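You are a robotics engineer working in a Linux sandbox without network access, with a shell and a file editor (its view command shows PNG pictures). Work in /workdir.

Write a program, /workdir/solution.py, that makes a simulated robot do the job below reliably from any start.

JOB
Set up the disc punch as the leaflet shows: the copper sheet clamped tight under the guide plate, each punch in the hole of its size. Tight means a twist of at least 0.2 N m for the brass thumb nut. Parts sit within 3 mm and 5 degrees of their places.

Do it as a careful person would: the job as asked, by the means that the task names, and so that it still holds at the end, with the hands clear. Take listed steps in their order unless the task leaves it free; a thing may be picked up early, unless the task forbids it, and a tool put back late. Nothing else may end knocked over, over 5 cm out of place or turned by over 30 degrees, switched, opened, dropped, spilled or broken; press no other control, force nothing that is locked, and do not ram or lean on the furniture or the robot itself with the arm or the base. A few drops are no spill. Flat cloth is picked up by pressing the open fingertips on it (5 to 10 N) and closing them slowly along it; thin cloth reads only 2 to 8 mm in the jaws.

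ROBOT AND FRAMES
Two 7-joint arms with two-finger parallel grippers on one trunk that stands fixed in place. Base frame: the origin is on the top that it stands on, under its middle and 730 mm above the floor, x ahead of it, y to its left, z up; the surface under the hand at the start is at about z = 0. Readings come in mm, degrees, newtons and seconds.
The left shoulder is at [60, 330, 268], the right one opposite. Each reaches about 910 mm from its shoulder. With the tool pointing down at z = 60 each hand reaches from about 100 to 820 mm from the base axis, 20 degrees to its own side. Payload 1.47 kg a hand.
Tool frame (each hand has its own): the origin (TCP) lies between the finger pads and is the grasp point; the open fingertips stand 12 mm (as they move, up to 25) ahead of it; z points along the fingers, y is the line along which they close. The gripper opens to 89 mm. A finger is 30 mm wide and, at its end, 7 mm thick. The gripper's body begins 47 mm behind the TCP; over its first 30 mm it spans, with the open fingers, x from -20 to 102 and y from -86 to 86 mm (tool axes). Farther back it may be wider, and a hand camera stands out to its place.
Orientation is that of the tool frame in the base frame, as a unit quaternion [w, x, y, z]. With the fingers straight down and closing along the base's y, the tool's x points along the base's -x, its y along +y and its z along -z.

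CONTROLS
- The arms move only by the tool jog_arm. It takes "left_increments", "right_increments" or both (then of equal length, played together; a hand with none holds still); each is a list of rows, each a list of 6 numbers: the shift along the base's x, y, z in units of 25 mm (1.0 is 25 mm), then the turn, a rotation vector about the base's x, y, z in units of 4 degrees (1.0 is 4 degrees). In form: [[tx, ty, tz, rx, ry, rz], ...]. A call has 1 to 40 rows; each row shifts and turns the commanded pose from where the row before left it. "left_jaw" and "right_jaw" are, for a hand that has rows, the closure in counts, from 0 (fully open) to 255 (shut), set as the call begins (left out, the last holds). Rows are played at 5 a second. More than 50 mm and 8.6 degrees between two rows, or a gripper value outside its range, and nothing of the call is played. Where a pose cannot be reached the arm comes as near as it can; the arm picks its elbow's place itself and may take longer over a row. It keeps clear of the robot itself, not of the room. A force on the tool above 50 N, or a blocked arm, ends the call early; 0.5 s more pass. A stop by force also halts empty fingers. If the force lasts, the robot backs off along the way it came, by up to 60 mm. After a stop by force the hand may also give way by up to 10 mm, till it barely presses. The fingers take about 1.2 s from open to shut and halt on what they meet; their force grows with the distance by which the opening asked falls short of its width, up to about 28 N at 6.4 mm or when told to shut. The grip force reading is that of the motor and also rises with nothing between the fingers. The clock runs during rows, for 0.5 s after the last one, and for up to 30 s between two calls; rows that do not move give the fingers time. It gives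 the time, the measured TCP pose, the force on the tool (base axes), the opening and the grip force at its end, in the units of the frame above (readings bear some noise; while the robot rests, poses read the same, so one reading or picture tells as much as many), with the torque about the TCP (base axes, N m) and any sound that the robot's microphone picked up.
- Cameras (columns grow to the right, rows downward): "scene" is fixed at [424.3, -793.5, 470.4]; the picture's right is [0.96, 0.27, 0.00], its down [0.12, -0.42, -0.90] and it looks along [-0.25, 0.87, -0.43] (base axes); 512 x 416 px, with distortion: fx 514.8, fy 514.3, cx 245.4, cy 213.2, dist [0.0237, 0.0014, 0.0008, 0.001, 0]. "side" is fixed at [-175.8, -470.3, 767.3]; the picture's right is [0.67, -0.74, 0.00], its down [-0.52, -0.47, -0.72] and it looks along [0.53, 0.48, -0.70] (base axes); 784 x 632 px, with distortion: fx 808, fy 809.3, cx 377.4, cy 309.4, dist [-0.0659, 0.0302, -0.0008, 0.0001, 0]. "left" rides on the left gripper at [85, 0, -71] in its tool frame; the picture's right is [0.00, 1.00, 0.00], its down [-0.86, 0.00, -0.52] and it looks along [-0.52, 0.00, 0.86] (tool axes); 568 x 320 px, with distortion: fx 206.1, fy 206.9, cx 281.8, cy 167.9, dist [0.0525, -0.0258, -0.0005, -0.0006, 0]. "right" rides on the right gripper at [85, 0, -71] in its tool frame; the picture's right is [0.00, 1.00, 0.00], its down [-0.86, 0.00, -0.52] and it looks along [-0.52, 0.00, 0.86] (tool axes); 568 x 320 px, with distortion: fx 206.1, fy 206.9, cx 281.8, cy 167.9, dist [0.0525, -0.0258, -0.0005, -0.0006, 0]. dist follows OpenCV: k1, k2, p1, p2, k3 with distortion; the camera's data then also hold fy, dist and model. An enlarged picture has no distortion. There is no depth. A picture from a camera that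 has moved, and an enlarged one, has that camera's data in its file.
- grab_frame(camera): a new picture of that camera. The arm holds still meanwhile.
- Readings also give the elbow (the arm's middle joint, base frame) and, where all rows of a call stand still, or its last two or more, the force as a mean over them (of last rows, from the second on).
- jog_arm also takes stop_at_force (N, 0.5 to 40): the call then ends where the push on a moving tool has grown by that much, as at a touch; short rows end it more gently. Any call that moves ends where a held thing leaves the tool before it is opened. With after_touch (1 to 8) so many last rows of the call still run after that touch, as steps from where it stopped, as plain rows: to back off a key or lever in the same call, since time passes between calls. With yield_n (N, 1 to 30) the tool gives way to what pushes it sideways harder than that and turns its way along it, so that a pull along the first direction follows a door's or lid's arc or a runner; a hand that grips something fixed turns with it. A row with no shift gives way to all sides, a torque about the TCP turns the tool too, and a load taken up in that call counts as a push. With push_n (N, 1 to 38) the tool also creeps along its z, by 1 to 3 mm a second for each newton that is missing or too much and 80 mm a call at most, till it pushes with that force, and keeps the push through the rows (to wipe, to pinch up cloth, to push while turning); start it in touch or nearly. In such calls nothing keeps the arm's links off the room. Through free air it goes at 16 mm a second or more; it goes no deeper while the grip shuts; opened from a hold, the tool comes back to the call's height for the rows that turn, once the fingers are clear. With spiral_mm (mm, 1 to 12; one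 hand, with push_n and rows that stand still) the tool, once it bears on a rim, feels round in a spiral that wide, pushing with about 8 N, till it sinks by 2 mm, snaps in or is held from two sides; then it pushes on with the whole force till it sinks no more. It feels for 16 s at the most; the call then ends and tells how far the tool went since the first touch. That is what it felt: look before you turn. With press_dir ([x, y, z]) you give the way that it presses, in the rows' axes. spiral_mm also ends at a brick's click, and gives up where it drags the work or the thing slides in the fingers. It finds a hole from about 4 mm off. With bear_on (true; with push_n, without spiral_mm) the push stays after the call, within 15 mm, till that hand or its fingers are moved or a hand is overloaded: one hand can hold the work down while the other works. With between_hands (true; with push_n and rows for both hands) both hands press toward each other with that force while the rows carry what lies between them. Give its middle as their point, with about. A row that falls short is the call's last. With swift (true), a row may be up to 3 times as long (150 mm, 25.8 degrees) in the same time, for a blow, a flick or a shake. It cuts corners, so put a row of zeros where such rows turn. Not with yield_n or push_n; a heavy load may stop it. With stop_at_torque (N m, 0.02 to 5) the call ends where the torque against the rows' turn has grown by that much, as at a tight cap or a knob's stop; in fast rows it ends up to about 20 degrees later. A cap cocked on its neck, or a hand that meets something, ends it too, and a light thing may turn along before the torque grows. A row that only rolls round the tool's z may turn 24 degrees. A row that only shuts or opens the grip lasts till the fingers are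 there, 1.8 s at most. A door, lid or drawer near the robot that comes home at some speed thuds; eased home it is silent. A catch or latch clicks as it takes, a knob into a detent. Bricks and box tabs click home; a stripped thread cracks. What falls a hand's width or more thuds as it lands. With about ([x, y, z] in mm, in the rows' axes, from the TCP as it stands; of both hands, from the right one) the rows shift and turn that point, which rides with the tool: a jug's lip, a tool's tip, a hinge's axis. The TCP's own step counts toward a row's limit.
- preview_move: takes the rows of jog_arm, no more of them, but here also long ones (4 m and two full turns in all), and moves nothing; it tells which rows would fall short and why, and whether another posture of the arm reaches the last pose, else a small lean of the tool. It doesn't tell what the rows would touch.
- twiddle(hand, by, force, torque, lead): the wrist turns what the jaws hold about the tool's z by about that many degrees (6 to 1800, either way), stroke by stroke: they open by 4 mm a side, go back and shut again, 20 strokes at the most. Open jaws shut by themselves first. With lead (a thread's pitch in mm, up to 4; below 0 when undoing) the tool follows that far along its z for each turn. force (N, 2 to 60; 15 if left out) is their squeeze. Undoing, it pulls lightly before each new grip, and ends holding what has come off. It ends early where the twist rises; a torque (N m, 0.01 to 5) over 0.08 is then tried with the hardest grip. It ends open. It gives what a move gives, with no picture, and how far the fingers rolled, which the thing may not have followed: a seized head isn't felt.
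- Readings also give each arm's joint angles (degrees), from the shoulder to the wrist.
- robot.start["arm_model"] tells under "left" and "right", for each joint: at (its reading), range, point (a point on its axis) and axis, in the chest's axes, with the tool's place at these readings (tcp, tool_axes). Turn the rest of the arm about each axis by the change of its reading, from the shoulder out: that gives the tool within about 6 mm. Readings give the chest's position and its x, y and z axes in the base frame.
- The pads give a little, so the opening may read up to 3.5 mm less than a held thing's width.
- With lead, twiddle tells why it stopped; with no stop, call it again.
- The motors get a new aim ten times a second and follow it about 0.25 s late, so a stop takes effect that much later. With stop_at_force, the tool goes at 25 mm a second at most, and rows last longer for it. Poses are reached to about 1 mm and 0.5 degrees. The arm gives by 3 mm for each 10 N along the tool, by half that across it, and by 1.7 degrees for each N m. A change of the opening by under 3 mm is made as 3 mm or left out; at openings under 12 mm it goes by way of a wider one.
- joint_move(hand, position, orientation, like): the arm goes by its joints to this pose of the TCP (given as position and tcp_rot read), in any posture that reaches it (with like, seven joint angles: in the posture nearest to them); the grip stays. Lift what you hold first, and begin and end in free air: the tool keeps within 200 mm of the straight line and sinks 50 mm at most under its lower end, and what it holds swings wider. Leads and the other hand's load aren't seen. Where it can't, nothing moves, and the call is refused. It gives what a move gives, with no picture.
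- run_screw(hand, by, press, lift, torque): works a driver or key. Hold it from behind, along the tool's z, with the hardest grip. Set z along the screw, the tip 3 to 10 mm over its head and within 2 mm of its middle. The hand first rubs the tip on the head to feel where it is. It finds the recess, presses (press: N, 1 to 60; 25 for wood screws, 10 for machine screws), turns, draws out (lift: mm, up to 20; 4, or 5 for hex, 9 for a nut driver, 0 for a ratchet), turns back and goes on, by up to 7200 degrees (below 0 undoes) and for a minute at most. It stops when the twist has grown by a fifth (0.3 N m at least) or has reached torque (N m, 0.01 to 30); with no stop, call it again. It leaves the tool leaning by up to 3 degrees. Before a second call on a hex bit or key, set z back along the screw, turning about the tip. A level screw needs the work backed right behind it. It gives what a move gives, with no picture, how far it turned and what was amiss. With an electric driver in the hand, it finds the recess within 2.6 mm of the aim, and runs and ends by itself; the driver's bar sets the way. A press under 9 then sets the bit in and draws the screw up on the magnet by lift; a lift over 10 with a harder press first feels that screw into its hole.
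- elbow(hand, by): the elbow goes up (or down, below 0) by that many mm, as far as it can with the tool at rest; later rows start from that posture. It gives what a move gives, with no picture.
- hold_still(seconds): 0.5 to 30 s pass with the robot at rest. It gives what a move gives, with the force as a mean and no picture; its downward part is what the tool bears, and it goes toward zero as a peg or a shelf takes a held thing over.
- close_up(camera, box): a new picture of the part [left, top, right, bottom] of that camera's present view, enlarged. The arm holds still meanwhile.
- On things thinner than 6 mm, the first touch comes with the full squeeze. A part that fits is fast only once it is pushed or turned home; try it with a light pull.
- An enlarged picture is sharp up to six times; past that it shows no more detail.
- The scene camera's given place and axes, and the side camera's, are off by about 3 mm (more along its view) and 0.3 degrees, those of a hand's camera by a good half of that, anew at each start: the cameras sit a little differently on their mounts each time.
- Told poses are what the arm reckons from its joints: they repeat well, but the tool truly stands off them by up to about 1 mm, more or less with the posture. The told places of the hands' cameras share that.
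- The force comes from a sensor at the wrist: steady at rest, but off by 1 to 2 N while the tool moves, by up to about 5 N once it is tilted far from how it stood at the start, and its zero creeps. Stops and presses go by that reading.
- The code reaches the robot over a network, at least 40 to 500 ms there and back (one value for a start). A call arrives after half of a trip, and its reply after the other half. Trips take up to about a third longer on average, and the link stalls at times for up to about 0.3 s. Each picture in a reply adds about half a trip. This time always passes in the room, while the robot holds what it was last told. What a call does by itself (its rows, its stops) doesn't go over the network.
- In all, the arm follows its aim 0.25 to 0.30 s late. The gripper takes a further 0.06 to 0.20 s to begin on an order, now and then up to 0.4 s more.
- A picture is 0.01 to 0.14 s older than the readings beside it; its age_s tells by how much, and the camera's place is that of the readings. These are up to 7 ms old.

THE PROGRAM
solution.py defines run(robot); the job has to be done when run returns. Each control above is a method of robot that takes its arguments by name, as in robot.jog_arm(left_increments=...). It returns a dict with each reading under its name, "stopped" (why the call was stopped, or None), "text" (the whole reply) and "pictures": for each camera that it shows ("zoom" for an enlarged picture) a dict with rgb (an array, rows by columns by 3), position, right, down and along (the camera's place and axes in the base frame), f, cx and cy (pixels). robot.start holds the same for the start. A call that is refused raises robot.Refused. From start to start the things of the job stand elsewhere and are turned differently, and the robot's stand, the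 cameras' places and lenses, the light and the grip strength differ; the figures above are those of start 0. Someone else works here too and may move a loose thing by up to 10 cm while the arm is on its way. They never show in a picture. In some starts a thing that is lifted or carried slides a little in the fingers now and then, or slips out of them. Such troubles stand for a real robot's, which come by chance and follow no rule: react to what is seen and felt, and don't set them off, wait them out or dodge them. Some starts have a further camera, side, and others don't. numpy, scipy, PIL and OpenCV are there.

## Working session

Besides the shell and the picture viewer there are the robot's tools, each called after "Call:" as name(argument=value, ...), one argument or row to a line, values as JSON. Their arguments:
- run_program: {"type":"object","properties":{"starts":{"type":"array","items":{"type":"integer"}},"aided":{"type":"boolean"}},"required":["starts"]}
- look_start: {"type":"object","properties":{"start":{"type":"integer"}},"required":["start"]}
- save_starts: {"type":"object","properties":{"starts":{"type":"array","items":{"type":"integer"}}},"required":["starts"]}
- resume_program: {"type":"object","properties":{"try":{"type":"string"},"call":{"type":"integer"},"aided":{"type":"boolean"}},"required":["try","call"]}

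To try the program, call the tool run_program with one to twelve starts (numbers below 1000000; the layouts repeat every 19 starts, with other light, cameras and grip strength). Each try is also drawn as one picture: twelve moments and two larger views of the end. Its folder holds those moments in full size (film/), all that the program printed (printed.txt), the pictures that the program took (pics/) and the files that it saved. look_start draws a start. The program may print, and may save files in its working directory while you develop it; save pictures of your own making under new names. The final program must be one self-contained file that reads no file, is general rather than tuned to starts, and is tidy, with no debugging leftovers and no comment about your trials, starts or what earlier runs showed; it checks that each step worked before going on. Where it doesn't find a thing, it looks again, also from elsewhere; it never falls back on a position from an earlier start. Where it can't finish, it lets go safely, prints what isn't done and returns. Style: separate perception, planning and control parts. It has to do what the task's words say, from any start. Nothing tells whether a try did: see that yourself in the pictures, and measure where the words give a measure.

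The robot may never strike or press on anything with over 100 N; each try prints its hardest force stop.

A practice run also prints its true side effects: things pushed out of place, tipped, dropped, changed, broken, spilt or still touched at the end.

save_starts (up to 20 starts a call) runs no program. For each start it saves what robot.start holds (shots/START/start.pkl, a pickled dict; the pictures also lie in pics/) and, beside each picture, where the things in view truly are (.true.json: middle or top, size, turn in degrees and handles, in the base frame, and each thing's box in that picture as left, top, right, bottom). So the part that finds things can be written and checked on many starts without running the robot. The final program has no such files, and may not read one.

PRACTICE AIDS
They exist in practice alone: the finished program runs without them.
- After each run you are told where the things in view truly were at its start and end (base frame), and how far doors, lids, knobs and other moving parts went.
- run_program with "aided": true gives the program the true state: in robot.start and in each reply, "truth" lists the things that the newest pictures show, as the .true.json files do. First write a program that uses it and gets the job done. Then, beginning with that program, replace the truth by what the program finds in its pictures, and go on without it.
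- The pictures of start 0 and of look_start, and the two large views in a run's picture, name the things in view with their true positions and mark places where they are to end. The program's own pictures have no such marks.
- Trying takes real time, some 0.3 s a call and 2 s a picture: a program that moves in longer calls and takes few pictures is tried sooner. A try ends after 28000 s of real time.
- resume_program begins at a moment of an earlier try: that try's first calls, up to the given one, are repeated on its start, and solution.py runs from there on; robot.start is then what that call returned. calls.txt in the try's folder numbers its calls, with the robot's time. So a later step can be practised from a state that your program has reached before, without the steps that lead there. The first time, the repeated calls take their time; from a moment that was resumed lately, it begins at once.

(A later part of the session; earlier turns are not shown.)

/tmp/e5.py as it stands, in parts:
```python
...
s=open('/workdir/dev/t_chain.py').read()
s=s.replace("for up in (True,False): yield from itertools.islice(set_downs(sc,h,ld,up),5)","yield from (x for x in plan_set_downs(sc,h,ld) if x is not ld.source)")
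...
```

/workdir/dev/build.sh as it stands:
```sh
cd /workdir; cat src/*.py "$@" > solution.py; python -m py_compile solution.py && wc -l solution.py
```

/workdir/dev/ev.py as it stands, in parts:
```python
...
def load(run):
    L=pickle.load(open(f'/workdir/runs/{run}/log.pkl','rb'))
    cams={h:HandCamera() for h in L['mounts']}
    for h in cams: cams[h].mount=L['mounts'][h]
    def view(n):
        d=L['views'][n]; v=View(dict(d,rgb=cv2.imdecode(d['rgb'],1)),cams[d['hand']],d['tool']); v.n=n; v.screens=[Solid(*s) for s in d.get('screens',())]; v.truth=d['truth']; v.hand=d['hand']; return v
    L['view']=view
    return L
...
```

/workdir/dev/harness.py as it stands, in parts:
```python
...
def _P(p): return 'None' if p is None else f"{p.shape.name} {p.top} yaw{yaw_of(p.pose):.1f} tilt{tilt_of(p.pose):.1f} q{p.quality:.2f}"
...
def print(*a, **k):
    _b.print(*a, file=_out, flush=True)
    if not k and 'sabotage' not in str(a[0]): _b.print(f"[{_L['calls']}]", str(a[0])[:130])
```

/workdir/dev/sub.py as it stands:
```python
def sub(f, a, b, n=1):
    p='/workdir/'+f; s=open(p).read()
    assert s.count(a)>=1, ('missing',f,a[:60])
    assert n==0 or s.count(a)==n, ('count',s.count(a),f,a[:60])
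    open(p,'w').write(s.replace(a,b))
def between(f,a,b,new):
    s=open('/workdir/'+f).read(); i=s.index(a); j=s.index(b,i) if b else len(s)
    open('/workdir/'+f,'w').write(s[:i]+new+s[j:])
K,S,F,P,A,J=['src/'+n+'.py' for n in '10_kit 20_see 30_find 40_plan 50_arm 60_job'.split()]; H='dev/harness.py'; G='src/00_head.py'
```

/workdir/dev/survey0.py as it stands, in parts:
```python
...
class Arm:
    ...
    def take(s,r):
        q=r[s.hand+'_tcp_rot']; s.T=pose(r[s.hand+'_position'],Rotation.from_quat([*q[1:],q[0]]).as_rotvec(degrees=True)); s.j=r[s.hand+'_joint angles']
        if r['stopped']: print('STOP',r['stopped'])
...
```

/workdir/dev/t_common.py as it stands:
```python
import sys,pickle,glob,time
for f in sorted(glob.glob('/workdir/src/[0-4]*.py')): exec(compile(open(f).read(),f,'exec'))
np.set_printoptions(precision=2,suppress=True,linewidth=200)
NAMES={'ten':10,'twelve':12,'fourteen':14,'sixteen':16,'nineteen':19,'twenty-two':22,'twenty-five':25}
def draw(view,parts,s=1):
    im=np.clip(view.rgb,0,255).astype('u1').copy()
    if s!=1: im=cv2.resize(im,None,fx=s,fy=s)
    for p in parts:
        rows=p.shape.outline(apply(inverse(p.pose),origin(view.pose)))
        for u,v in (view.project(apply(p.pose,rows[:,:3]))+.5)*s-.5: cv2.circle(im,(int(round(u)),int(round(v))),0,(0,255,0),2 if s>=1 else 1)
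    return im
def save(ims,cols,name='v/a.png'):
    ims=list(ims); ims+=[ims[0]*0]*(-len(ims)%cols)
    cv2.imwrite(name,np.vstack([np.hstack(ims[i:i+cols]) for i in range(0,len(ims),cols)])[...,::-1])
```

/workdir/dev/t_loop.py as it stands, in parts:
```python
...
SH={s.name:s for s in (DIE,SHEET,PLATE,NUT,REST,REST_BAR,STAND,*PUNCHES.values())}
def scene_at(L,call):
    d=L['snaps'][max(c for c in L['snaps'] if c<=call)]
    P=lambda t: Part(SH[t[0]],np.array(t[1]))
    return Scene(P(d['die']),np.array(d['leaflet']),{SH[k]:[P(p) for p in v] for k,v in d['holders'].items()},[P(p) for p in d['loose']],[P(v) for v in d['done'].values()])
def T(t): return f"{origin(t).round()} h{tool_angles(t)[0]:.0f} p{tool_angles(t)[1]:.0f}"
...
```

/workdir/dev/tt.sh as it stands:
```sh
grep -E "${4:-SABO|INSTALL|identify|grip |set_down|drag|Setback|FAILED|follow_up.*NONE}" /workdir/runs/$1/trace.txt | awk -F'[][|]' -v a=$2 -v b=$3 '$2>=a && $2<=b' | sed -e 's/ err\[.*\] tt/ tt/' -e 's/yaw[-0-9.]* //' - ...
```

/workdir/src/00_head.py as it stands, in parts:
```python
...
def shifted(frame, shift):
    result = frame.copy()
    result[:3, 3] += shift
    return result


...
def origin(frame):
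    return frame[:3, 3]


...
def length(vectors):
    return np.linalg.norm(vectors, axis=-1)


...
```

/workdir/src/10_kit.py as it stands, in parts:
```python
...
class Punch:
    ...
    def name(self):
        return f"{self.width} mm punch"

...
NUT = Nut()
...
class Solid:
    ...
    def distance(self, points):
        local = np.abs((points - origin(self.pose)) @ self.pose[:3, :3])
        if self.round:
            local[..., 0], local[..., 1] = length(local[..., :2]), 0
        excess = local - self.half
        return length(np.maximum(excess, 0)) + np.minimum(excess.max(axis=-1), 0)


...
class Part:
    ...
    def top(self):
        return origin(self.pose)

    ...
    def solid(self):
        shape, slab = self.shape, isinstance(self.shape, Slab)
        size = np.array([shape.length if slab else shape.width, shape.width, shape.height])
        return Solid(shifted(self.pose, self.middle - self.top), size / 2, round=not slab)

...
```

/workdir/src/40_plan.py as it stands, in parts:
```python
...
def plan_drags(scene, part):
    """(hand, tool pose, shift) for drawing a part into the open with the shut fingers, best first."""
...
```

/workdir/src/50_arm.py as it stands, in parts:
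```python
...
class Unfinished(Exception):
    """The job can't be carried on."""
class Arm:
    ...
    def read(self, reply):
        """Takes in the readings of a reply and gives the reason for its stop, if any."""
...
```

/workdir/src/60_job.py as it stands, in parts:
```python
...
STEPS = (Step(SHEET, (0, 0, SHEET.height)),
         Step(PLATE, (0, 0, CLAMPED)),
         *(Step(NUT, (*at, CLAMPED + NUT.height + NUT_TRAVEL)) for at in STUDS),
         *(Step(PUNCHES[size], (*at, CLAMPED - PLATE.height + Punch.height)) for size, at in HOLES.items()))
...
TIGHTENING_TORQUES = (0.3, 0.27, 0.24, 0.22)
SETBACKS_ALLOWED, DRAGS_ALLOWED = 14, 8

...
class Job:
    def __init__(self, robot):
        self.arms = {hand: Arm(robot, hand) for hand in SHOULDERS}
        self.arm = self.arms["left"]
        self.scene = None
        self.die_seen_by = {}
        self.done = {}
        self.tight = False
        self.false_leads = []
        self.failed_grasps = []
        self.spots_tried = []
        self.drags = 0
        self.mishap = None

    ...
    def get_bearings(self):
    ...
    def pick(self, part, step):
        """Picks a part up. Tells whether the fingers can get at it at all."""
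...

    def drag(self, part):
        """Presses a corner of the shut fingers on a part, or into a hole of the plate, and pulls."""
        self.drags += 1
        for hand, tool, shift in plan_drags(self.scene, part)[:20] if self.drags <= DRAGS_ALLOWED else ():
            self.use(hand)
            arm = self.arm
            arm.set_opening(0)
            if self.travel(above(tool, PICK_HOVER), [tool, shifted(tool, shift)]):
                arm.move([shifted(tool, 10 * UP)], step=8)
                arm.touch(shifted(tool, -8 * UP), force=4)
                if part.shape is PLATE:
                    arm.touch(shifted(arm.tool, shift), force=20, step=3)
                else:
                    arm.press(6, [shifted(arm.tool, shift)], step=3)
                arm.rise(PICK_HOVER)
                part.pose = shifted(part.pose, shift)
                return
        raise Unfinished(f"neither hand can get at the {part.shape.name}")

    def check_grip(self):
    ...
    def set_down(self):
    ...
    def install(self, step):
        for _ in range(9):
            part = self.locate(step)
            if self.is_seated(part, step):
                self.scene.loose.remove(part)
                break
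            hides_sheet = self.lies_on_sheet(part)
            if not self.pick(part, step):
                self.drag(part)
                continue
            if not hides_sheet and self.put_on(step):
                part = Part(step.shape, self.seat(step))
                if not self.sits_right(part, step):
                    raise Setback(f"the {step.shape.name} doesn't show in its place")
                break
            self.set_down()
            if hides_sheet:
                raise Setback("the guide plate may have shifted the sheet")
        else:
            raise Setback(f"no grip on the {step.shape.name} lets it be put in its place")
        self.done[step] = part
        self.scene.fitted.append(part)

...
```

```bash
cd /workdir; sh dev/tt.sh 046_start2 505 528 "." 170; python dev/ev.py 046_start2 0.9 3 b44; cat > dev/t_x.py <<'E'
__name__='x'
exec(open('/workdir/dev/t_loop.py').read())
L=load('046_start2'); sc=scene_at(L,500)
for e in (43,44):
    res=L['events'][e][4]; part=Part(SH[res[0]],res[1]); sc.loose=[p for p in sc.loose if length(p.middle-part.middle)>25]+[part]
    print(part.middle,part.bottom,origin(sc.leaflet),[(p.shape.name[:2],p.top.round()) for p in sc.loose if length(p.top-part.top)<100])
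    print([(h,T(t),s.round()) for h,t,s in plan_drags(sc,part)[:4]])
E
python dev/t_x.py
```

```text
[506] identify #43 [433.3 -90.4 8.8] -> thumb nut [433.8 -90.2 8.8] tilt137.6 q0.59 ttilt135
[515] touch gap 4.2 [-0.3, -0.5, 0.7] was [-0.3, -0.4, -0.1] stopped in row 16 (rig
[516] jog_arm {} [417.4, -128.6, 37.9] 
[517] drag thumb nut [ 424.7 -124. 8.8] tilt137.6 q0.59 [ 414.3 -138. 92.1] h75 p-35
[526] identify #44 [ 424.7 -124. 8.8] -> thumb nut [430.6 -91.8 7.5] tilt144.8 q0.60 ttilt141
[528] INSTALL 25 mm punch
b44 identify [124, 125, 126] thumb nut 0.6
[428.14 -89.17  15.04] 0.0 [436.57 -47.01   0.  ] [('25', array([ 387., -119.,   59.])), ('16', array([395., -66.,  60.])), ('th', array([434., -90.,   9.]))]
[('right', '[427. -95.  59.] h75 p-35', array([ -9., -34.,   0.])), ('right', '[427. -83.  59.] h-75 p-35', array([-9., 34.,  0.])), ('left', '[427. -83.  59.] h-75 p-35', array([-9., 34.,  0.])), ('left', '[427. -95.  59.] h75 p-35', array([ -9., -34.,   0.]))]
[425.69 -91.34  14.44] 0.0 [436.57 -47.01   0.  ] [('25', array([ 387., -119.,   59.])), ('16', array([395., -66.,  60.])), ('th', array([431., -92.,   7.]))]
[]
```

View /workdir/v/a.png

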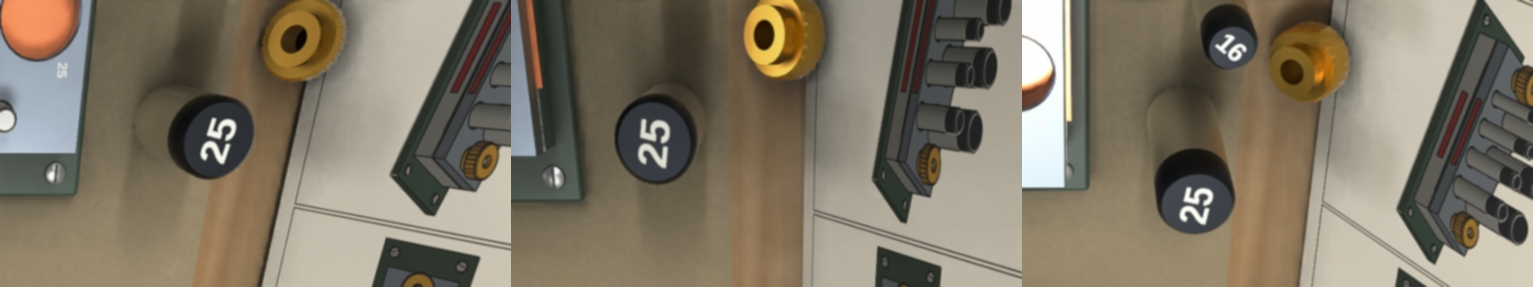

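```bash
cd /workdir && grep -c "def make_room" src/60_job.py; cat > /tmp/e9.py <<'E'
exec(open('/workdir/dev/sub.py').read())
sub(J,'''    def drag(self, part):
        """Presses a corner of the shut fingers on a part, or into a hole of the plate, and pulls."""
        self.drags += 1
        for hand, tool, shift in plan_drags(self.scene, part)[:20] if self.drags <= DRAGS_ALLOWED else ():
''','''    def make_room(self, part):
        """Draws a part that the fingers can't get at into the open, or else moves a neighbour aside."""
        self.clearings += 1
        if self.clearings > CLEARINGS_ALLOWED or not (self.drag(part) or self.move_neighbour(part)):
            raise Unfinished(f"neither hand can get at the {part.shape.name}")

    def move_neighbour(self, part):
        """Puts the nearest loose part on a free spot. Tells whether there was one to take."""
        gaps = {other: other.solid.distance(part.middle) for other in self.scene.loose if other is not part}
        for other in sorted(gaps, key=gaps.get):
            step = next(step for step in STEPS if step.shape == other.shape)
            if gaps[other] < 110 and self.pick(other, step):
                self.set_down()
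                return True
        return False

    def drag(self, part):
        """Presses a corner of the shut fingers on a part and pulls. Tells whether they could get there."""
        for hand, tool, shift in plan_drags(self.scene, part)[:20]:
''')
sub(J,'''                part.pose = shifted(part.pose, shift)
                return
        raise Unfinished(f"neither hand can get at the {part.shape.name}")
''','''                part.pose = shifted(part.pose, shift)
                return True
        return False
''')
sub(J,'self.drags = 0','self.clearings = 0')
sub(J,'SETBACKS_ALLOWED, DRAGS_ALLOWED','SETBACKS_ALLOWED, CLEARINGS_ALLOWED')
sub(J,'''                self.drag(part)
                continue''','''                self.make_room(part)
                continue''')
E
python /tmp/e9.py; cat > dev/x_room.py <<'E'

# forces the neighbour to be moved once for the first nut; stops after it
_pk0 = Job.pick; _once = []
def _pk1(j, part, step):
    if step.shape is NUT and len(_once) < 2:
        _once.append(1); return False
    return _pk0(j, part, step)
Job.pick = _pk1
plan_drags = lambda *a: []
def _work(j):
    j.get_bearings()
    gap = lambda p: min(length(o.middle - p.middle) for o in j.scene.loose if isinstance(o.shape, Punch))
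    nut = min((p for p in j.scene.loose if p.shape is NUT), key=gap)
    print('nut', nut.top, gap(nut))
    j.make_room(nut)
    print('moved ' + _P(j.scene.loose[-1]))
    raise Unfinished('test over')
Job.work = _work
E
sh dev/build.sh && python dev/lint.py; sh dev/build.sh dev/harness.py dev/x_room.py
```

```text
0
2016 solution.py
undefined self in top
2017 lines; 0 over 110; longest 110
2132 solution.py
```

Call:
run_program(
  starts=[4,7],
  aided=true,
)

```text
start 4: the program ran to its end; ended at 207 s after 89 calls; force stops 0; side effects: none; picture: runs/047_start4/film.png
truly, at the start (base frame, mm): copper sheet middle [184.0, 202.0, 17.0], turned -122.0 degrees; guide plate middle [269.0, 150.0, 21.0], turned -122.0 degrees; ten millimetre punch middle [297.0, -272.0, 35.0], turned -80.0 degrees; twelve millimetre punch middle [310.0, -342.0, 35.0], turned -80.0 degrees; fourteen millimetre punch middle [304.0, -307.0, 35.0], turned -80.0 degrees; sixteen millimetre punch middle [173.0, 54.0, 30.0], turned -75.0 degrees; nineteen millimetre punch middle [400.0, -65.0, 30.0], turned -77.0 degrees; twenty-two millimetre punch middle [104.0, -28.0, 30.0], turned -32.0 degrees; twenty-five millimetre punch middle [197.0, -126.0, 30.0], turned 25.0 degrees; brass thumb nut middle [134.0, -108.0, 9.0], turned -103.0 degrees; brass thumb nut middle [377.0, 81.0, 9.0], turned -116.0 degrees; punch leaflet middle [531.0, -32.0, 133.0], turned -91.0 degrees; punch stand middle [324.0, -285.0, 10.0], turned -80.0 degrees; plate rest middle [227.0, 176.0, 8.0], turned -122.0 degrees; blue barrel bead middle [325.0, 353.0, 9.0], turned -90.0 degrees; green round bead middle [263.0, 352.0, 8.0], turned -90.0 degrees
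truly, at the end (base frame, mm): copper sheet middle [184.0, 202.0, 17.0], turned -122.0 degrees; guide plate middle [269.0, 150.0, 21.0], turned -122.0 degrees; ten millimetre punch middle [297.0, -272.0, 35.0], turned -80.0 degrees; twelve millimetre punch middle [310.0, -342.0, 35.0], turned -80.0 degrees; fourteen millimetre punch middle [304.0, -307.0, 35.0], turned -80.0 degrees; sixteen millimetre punch middle [173.0, 54.0, 30.0], turned -75.0 degrees; nineteen millimetre punch middle [400.0, -65.0, 30.0], turned -77.0 degrees; twenty-two millimetre punch middle [104.0, -28.0, 30.0], turned -32.0 degrees; twenty-five millimetre punch middle [199.0, -28.0, 30.0], turned 29.0 degrees; brass thumb nut middle [134.0, -108.0, 9.0], turned -103.0 degrees; brass thumb nut middle [377.0, 81.0, 9.0], turned -116.0 degrees; blue t-shirt middle [288.0, -548.0, 27.0], its own corners (two of the hem, then the upper outer ends) [[337.0, -493.0, 39.0], [338.0, -644.0, 6.0], [192.0, -563.0, 5.0], [320.0, -474.0, 31.0]], the middle of its top edge [333.0, -482.0, 6.0], 25% lying open; shirt tray middle [190.0, -556.0, 20.0], turned -90.0 degrees; gold end ball middle [190.0, 542.0, 7.0], turned -90.0 degrees; pendant bar middle [343.0, 688.0, 53.0], turned -90.0 degrees; gold end ball middle [194.0, 484.0, 7.0], turned -90.0 degrees
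[66] nut
[85] moved 25 mm punch [198.9 -29.2  59.9] yaw-120.1 tilt0.1 q0.00
[85] Stopped, since test over. Not done: put on the copper sheet, put on the guide plate, put on the thumb nut, put on the thumb nut, p
[89] cpu 9s

start 7: the program ran to its end; ended at 209 s after 92 calls; force stops 0; side effects: none; picture: runs/047_start7/film.png
truly, at the start (base frame, mm): copper sheet middle [305.0, 189.0, 17.0], turned -117.0 degrees; guide plate middle [394.0, 143.0, 21.0], turned -117.0 degrees; ten millimetre punch middle [345.0, -246.0, 35.0], turned -96.0 degrees; twelve millimetre punch middle [337.0, -318.0, 35.0], turned -96.0 degrees; fourteen millimetre punch middle [341.0, -282.0, 35.0], turned -96.0 degrees; sixteen millimetre punch middle [312.0, -89.0, 30.0], turned 1.0 degrees; nineteen millimetre punch middle [466.0, -220.0, 30.0], turned 163.0 degrees; twenty-two millimetre punch middle [230.0, -227.0, 30.0], turned 151.0 degrees; twenty-five millimetre punch middle [252.0, -85.0, 30.0], turned -144.0 degrees; brass thumb nut middle [509.0, 190.0, 9.0], turned -81.0 degrees; brass thumb nut middle [250.0, -38.0, 9.0], turned -84.0 degrees; punch stand middle [367.0, -267.0, 10.0], turned -96.0 degrees; plate rest middle [350.0, 166.0, 8.0], turned -117.0 degrees; punch leaflet middle [613.0, -97.0, 133.0], turned -92.0 degrees; blue t-shirt middle [388.0, -548.0, 27.0], its own corners (two of the hem, then the upper outer ends) [[437.0, -493.0, 39.0], [438.0, -644.0, 6.0], [292.0, -563.0, 5.0], [420.0, -474.0, 31.0]], the middle of its top edge [433.0, -482.0, 6.0], 25% lying open; shirt tray middle [290.0, -556.0, 20.0], turned -90.0 degrees
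truly, at the end (base frame, mm): copper sheet middle [305.0, 189.0, 17.0], turned -117.0 degrees; guide plate middle [394.0, 143.0, 21.0], turned -117.0 degrees; ten millimetre punch middle [345.0, -246.0, 35.0], turned -96.0 degrees; twelve millimetre punch middle [337.0, -318.0, 35.0], turned -96.0 degrees; fourteen millimetre punch middle [341.0, -282.0, 35.0], turned -96.0 degrees; sixteen millimetre punch middle [312.0, -89.0, 30.0], turned 1.0 degrees; nineteen millimetre punch middle [466.0, -220.0, 30.0], turned 163.0 degrees; twenty-two millimetre punch middle [230.0, -227.0, 30.0], turned 151.0 degrees; twenty-five millimetre punch middle [179.0, 72.0, 30.0], turned -76.0 degrees; brass thumb nut middle [509.0, 190.0, 9.0], turned -81.0 degrees; brass thumb nut middle [250.0, -38.0, 9.0], turned -84.0 degrees; purple t-shirt middle [197.0, -565.0, 24.0], its own corners (two of the hem, then the upper outer ends) [[152.0, -543.0, 5.0], [184.0, -547.0, 6.0], [135.0, -534.0, 7.0], [227.0, -619.0, 5.0]], the middle of its top edge [204.0, -496.0, 6.0], 28% lying open; shirt tray middle [290.0, -556.0, 20.0], turned -90.0 degrees; gold end ball middle [290.0, 542.0, 7.0], turned -90.0 degrees; blue t-shirt middle [388.0, -548.0, 27.0], its own corners (two of the hem, then the upper outer ends) [[437.0, -493.0, 39.0], [438.0, -644.0, 6.0], [292.0, -563.0, 5.0], [420.0, -474.0, 31.0]], the middle of its top edge [433.0, -482.0, 6.0], 25% lying open; gold end ball middle [294.0, 484.0, 7.0], turned -90.0 degrees
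[67] nut
[87] moved 25 mm punch [178.7  72.1  59.1] yaw-105.1 tilt0.2 q0.00
[87] Stopped, since test over. Not done: put on the copper sheet, put on the guide plate, put on the thumb nut, put on the thumb nut, p
[92] cpu 9s
```

```bash
cd /workdir && sh dev/build.sh && python dev/lint.py; cp solution.py dev/solution_v048.txt; grep -nE "truth|pickle|open\(" solution.py
```

```text
2016 solution.py
undefined self in top
2017 lines; 0 over 110; longest 110
```

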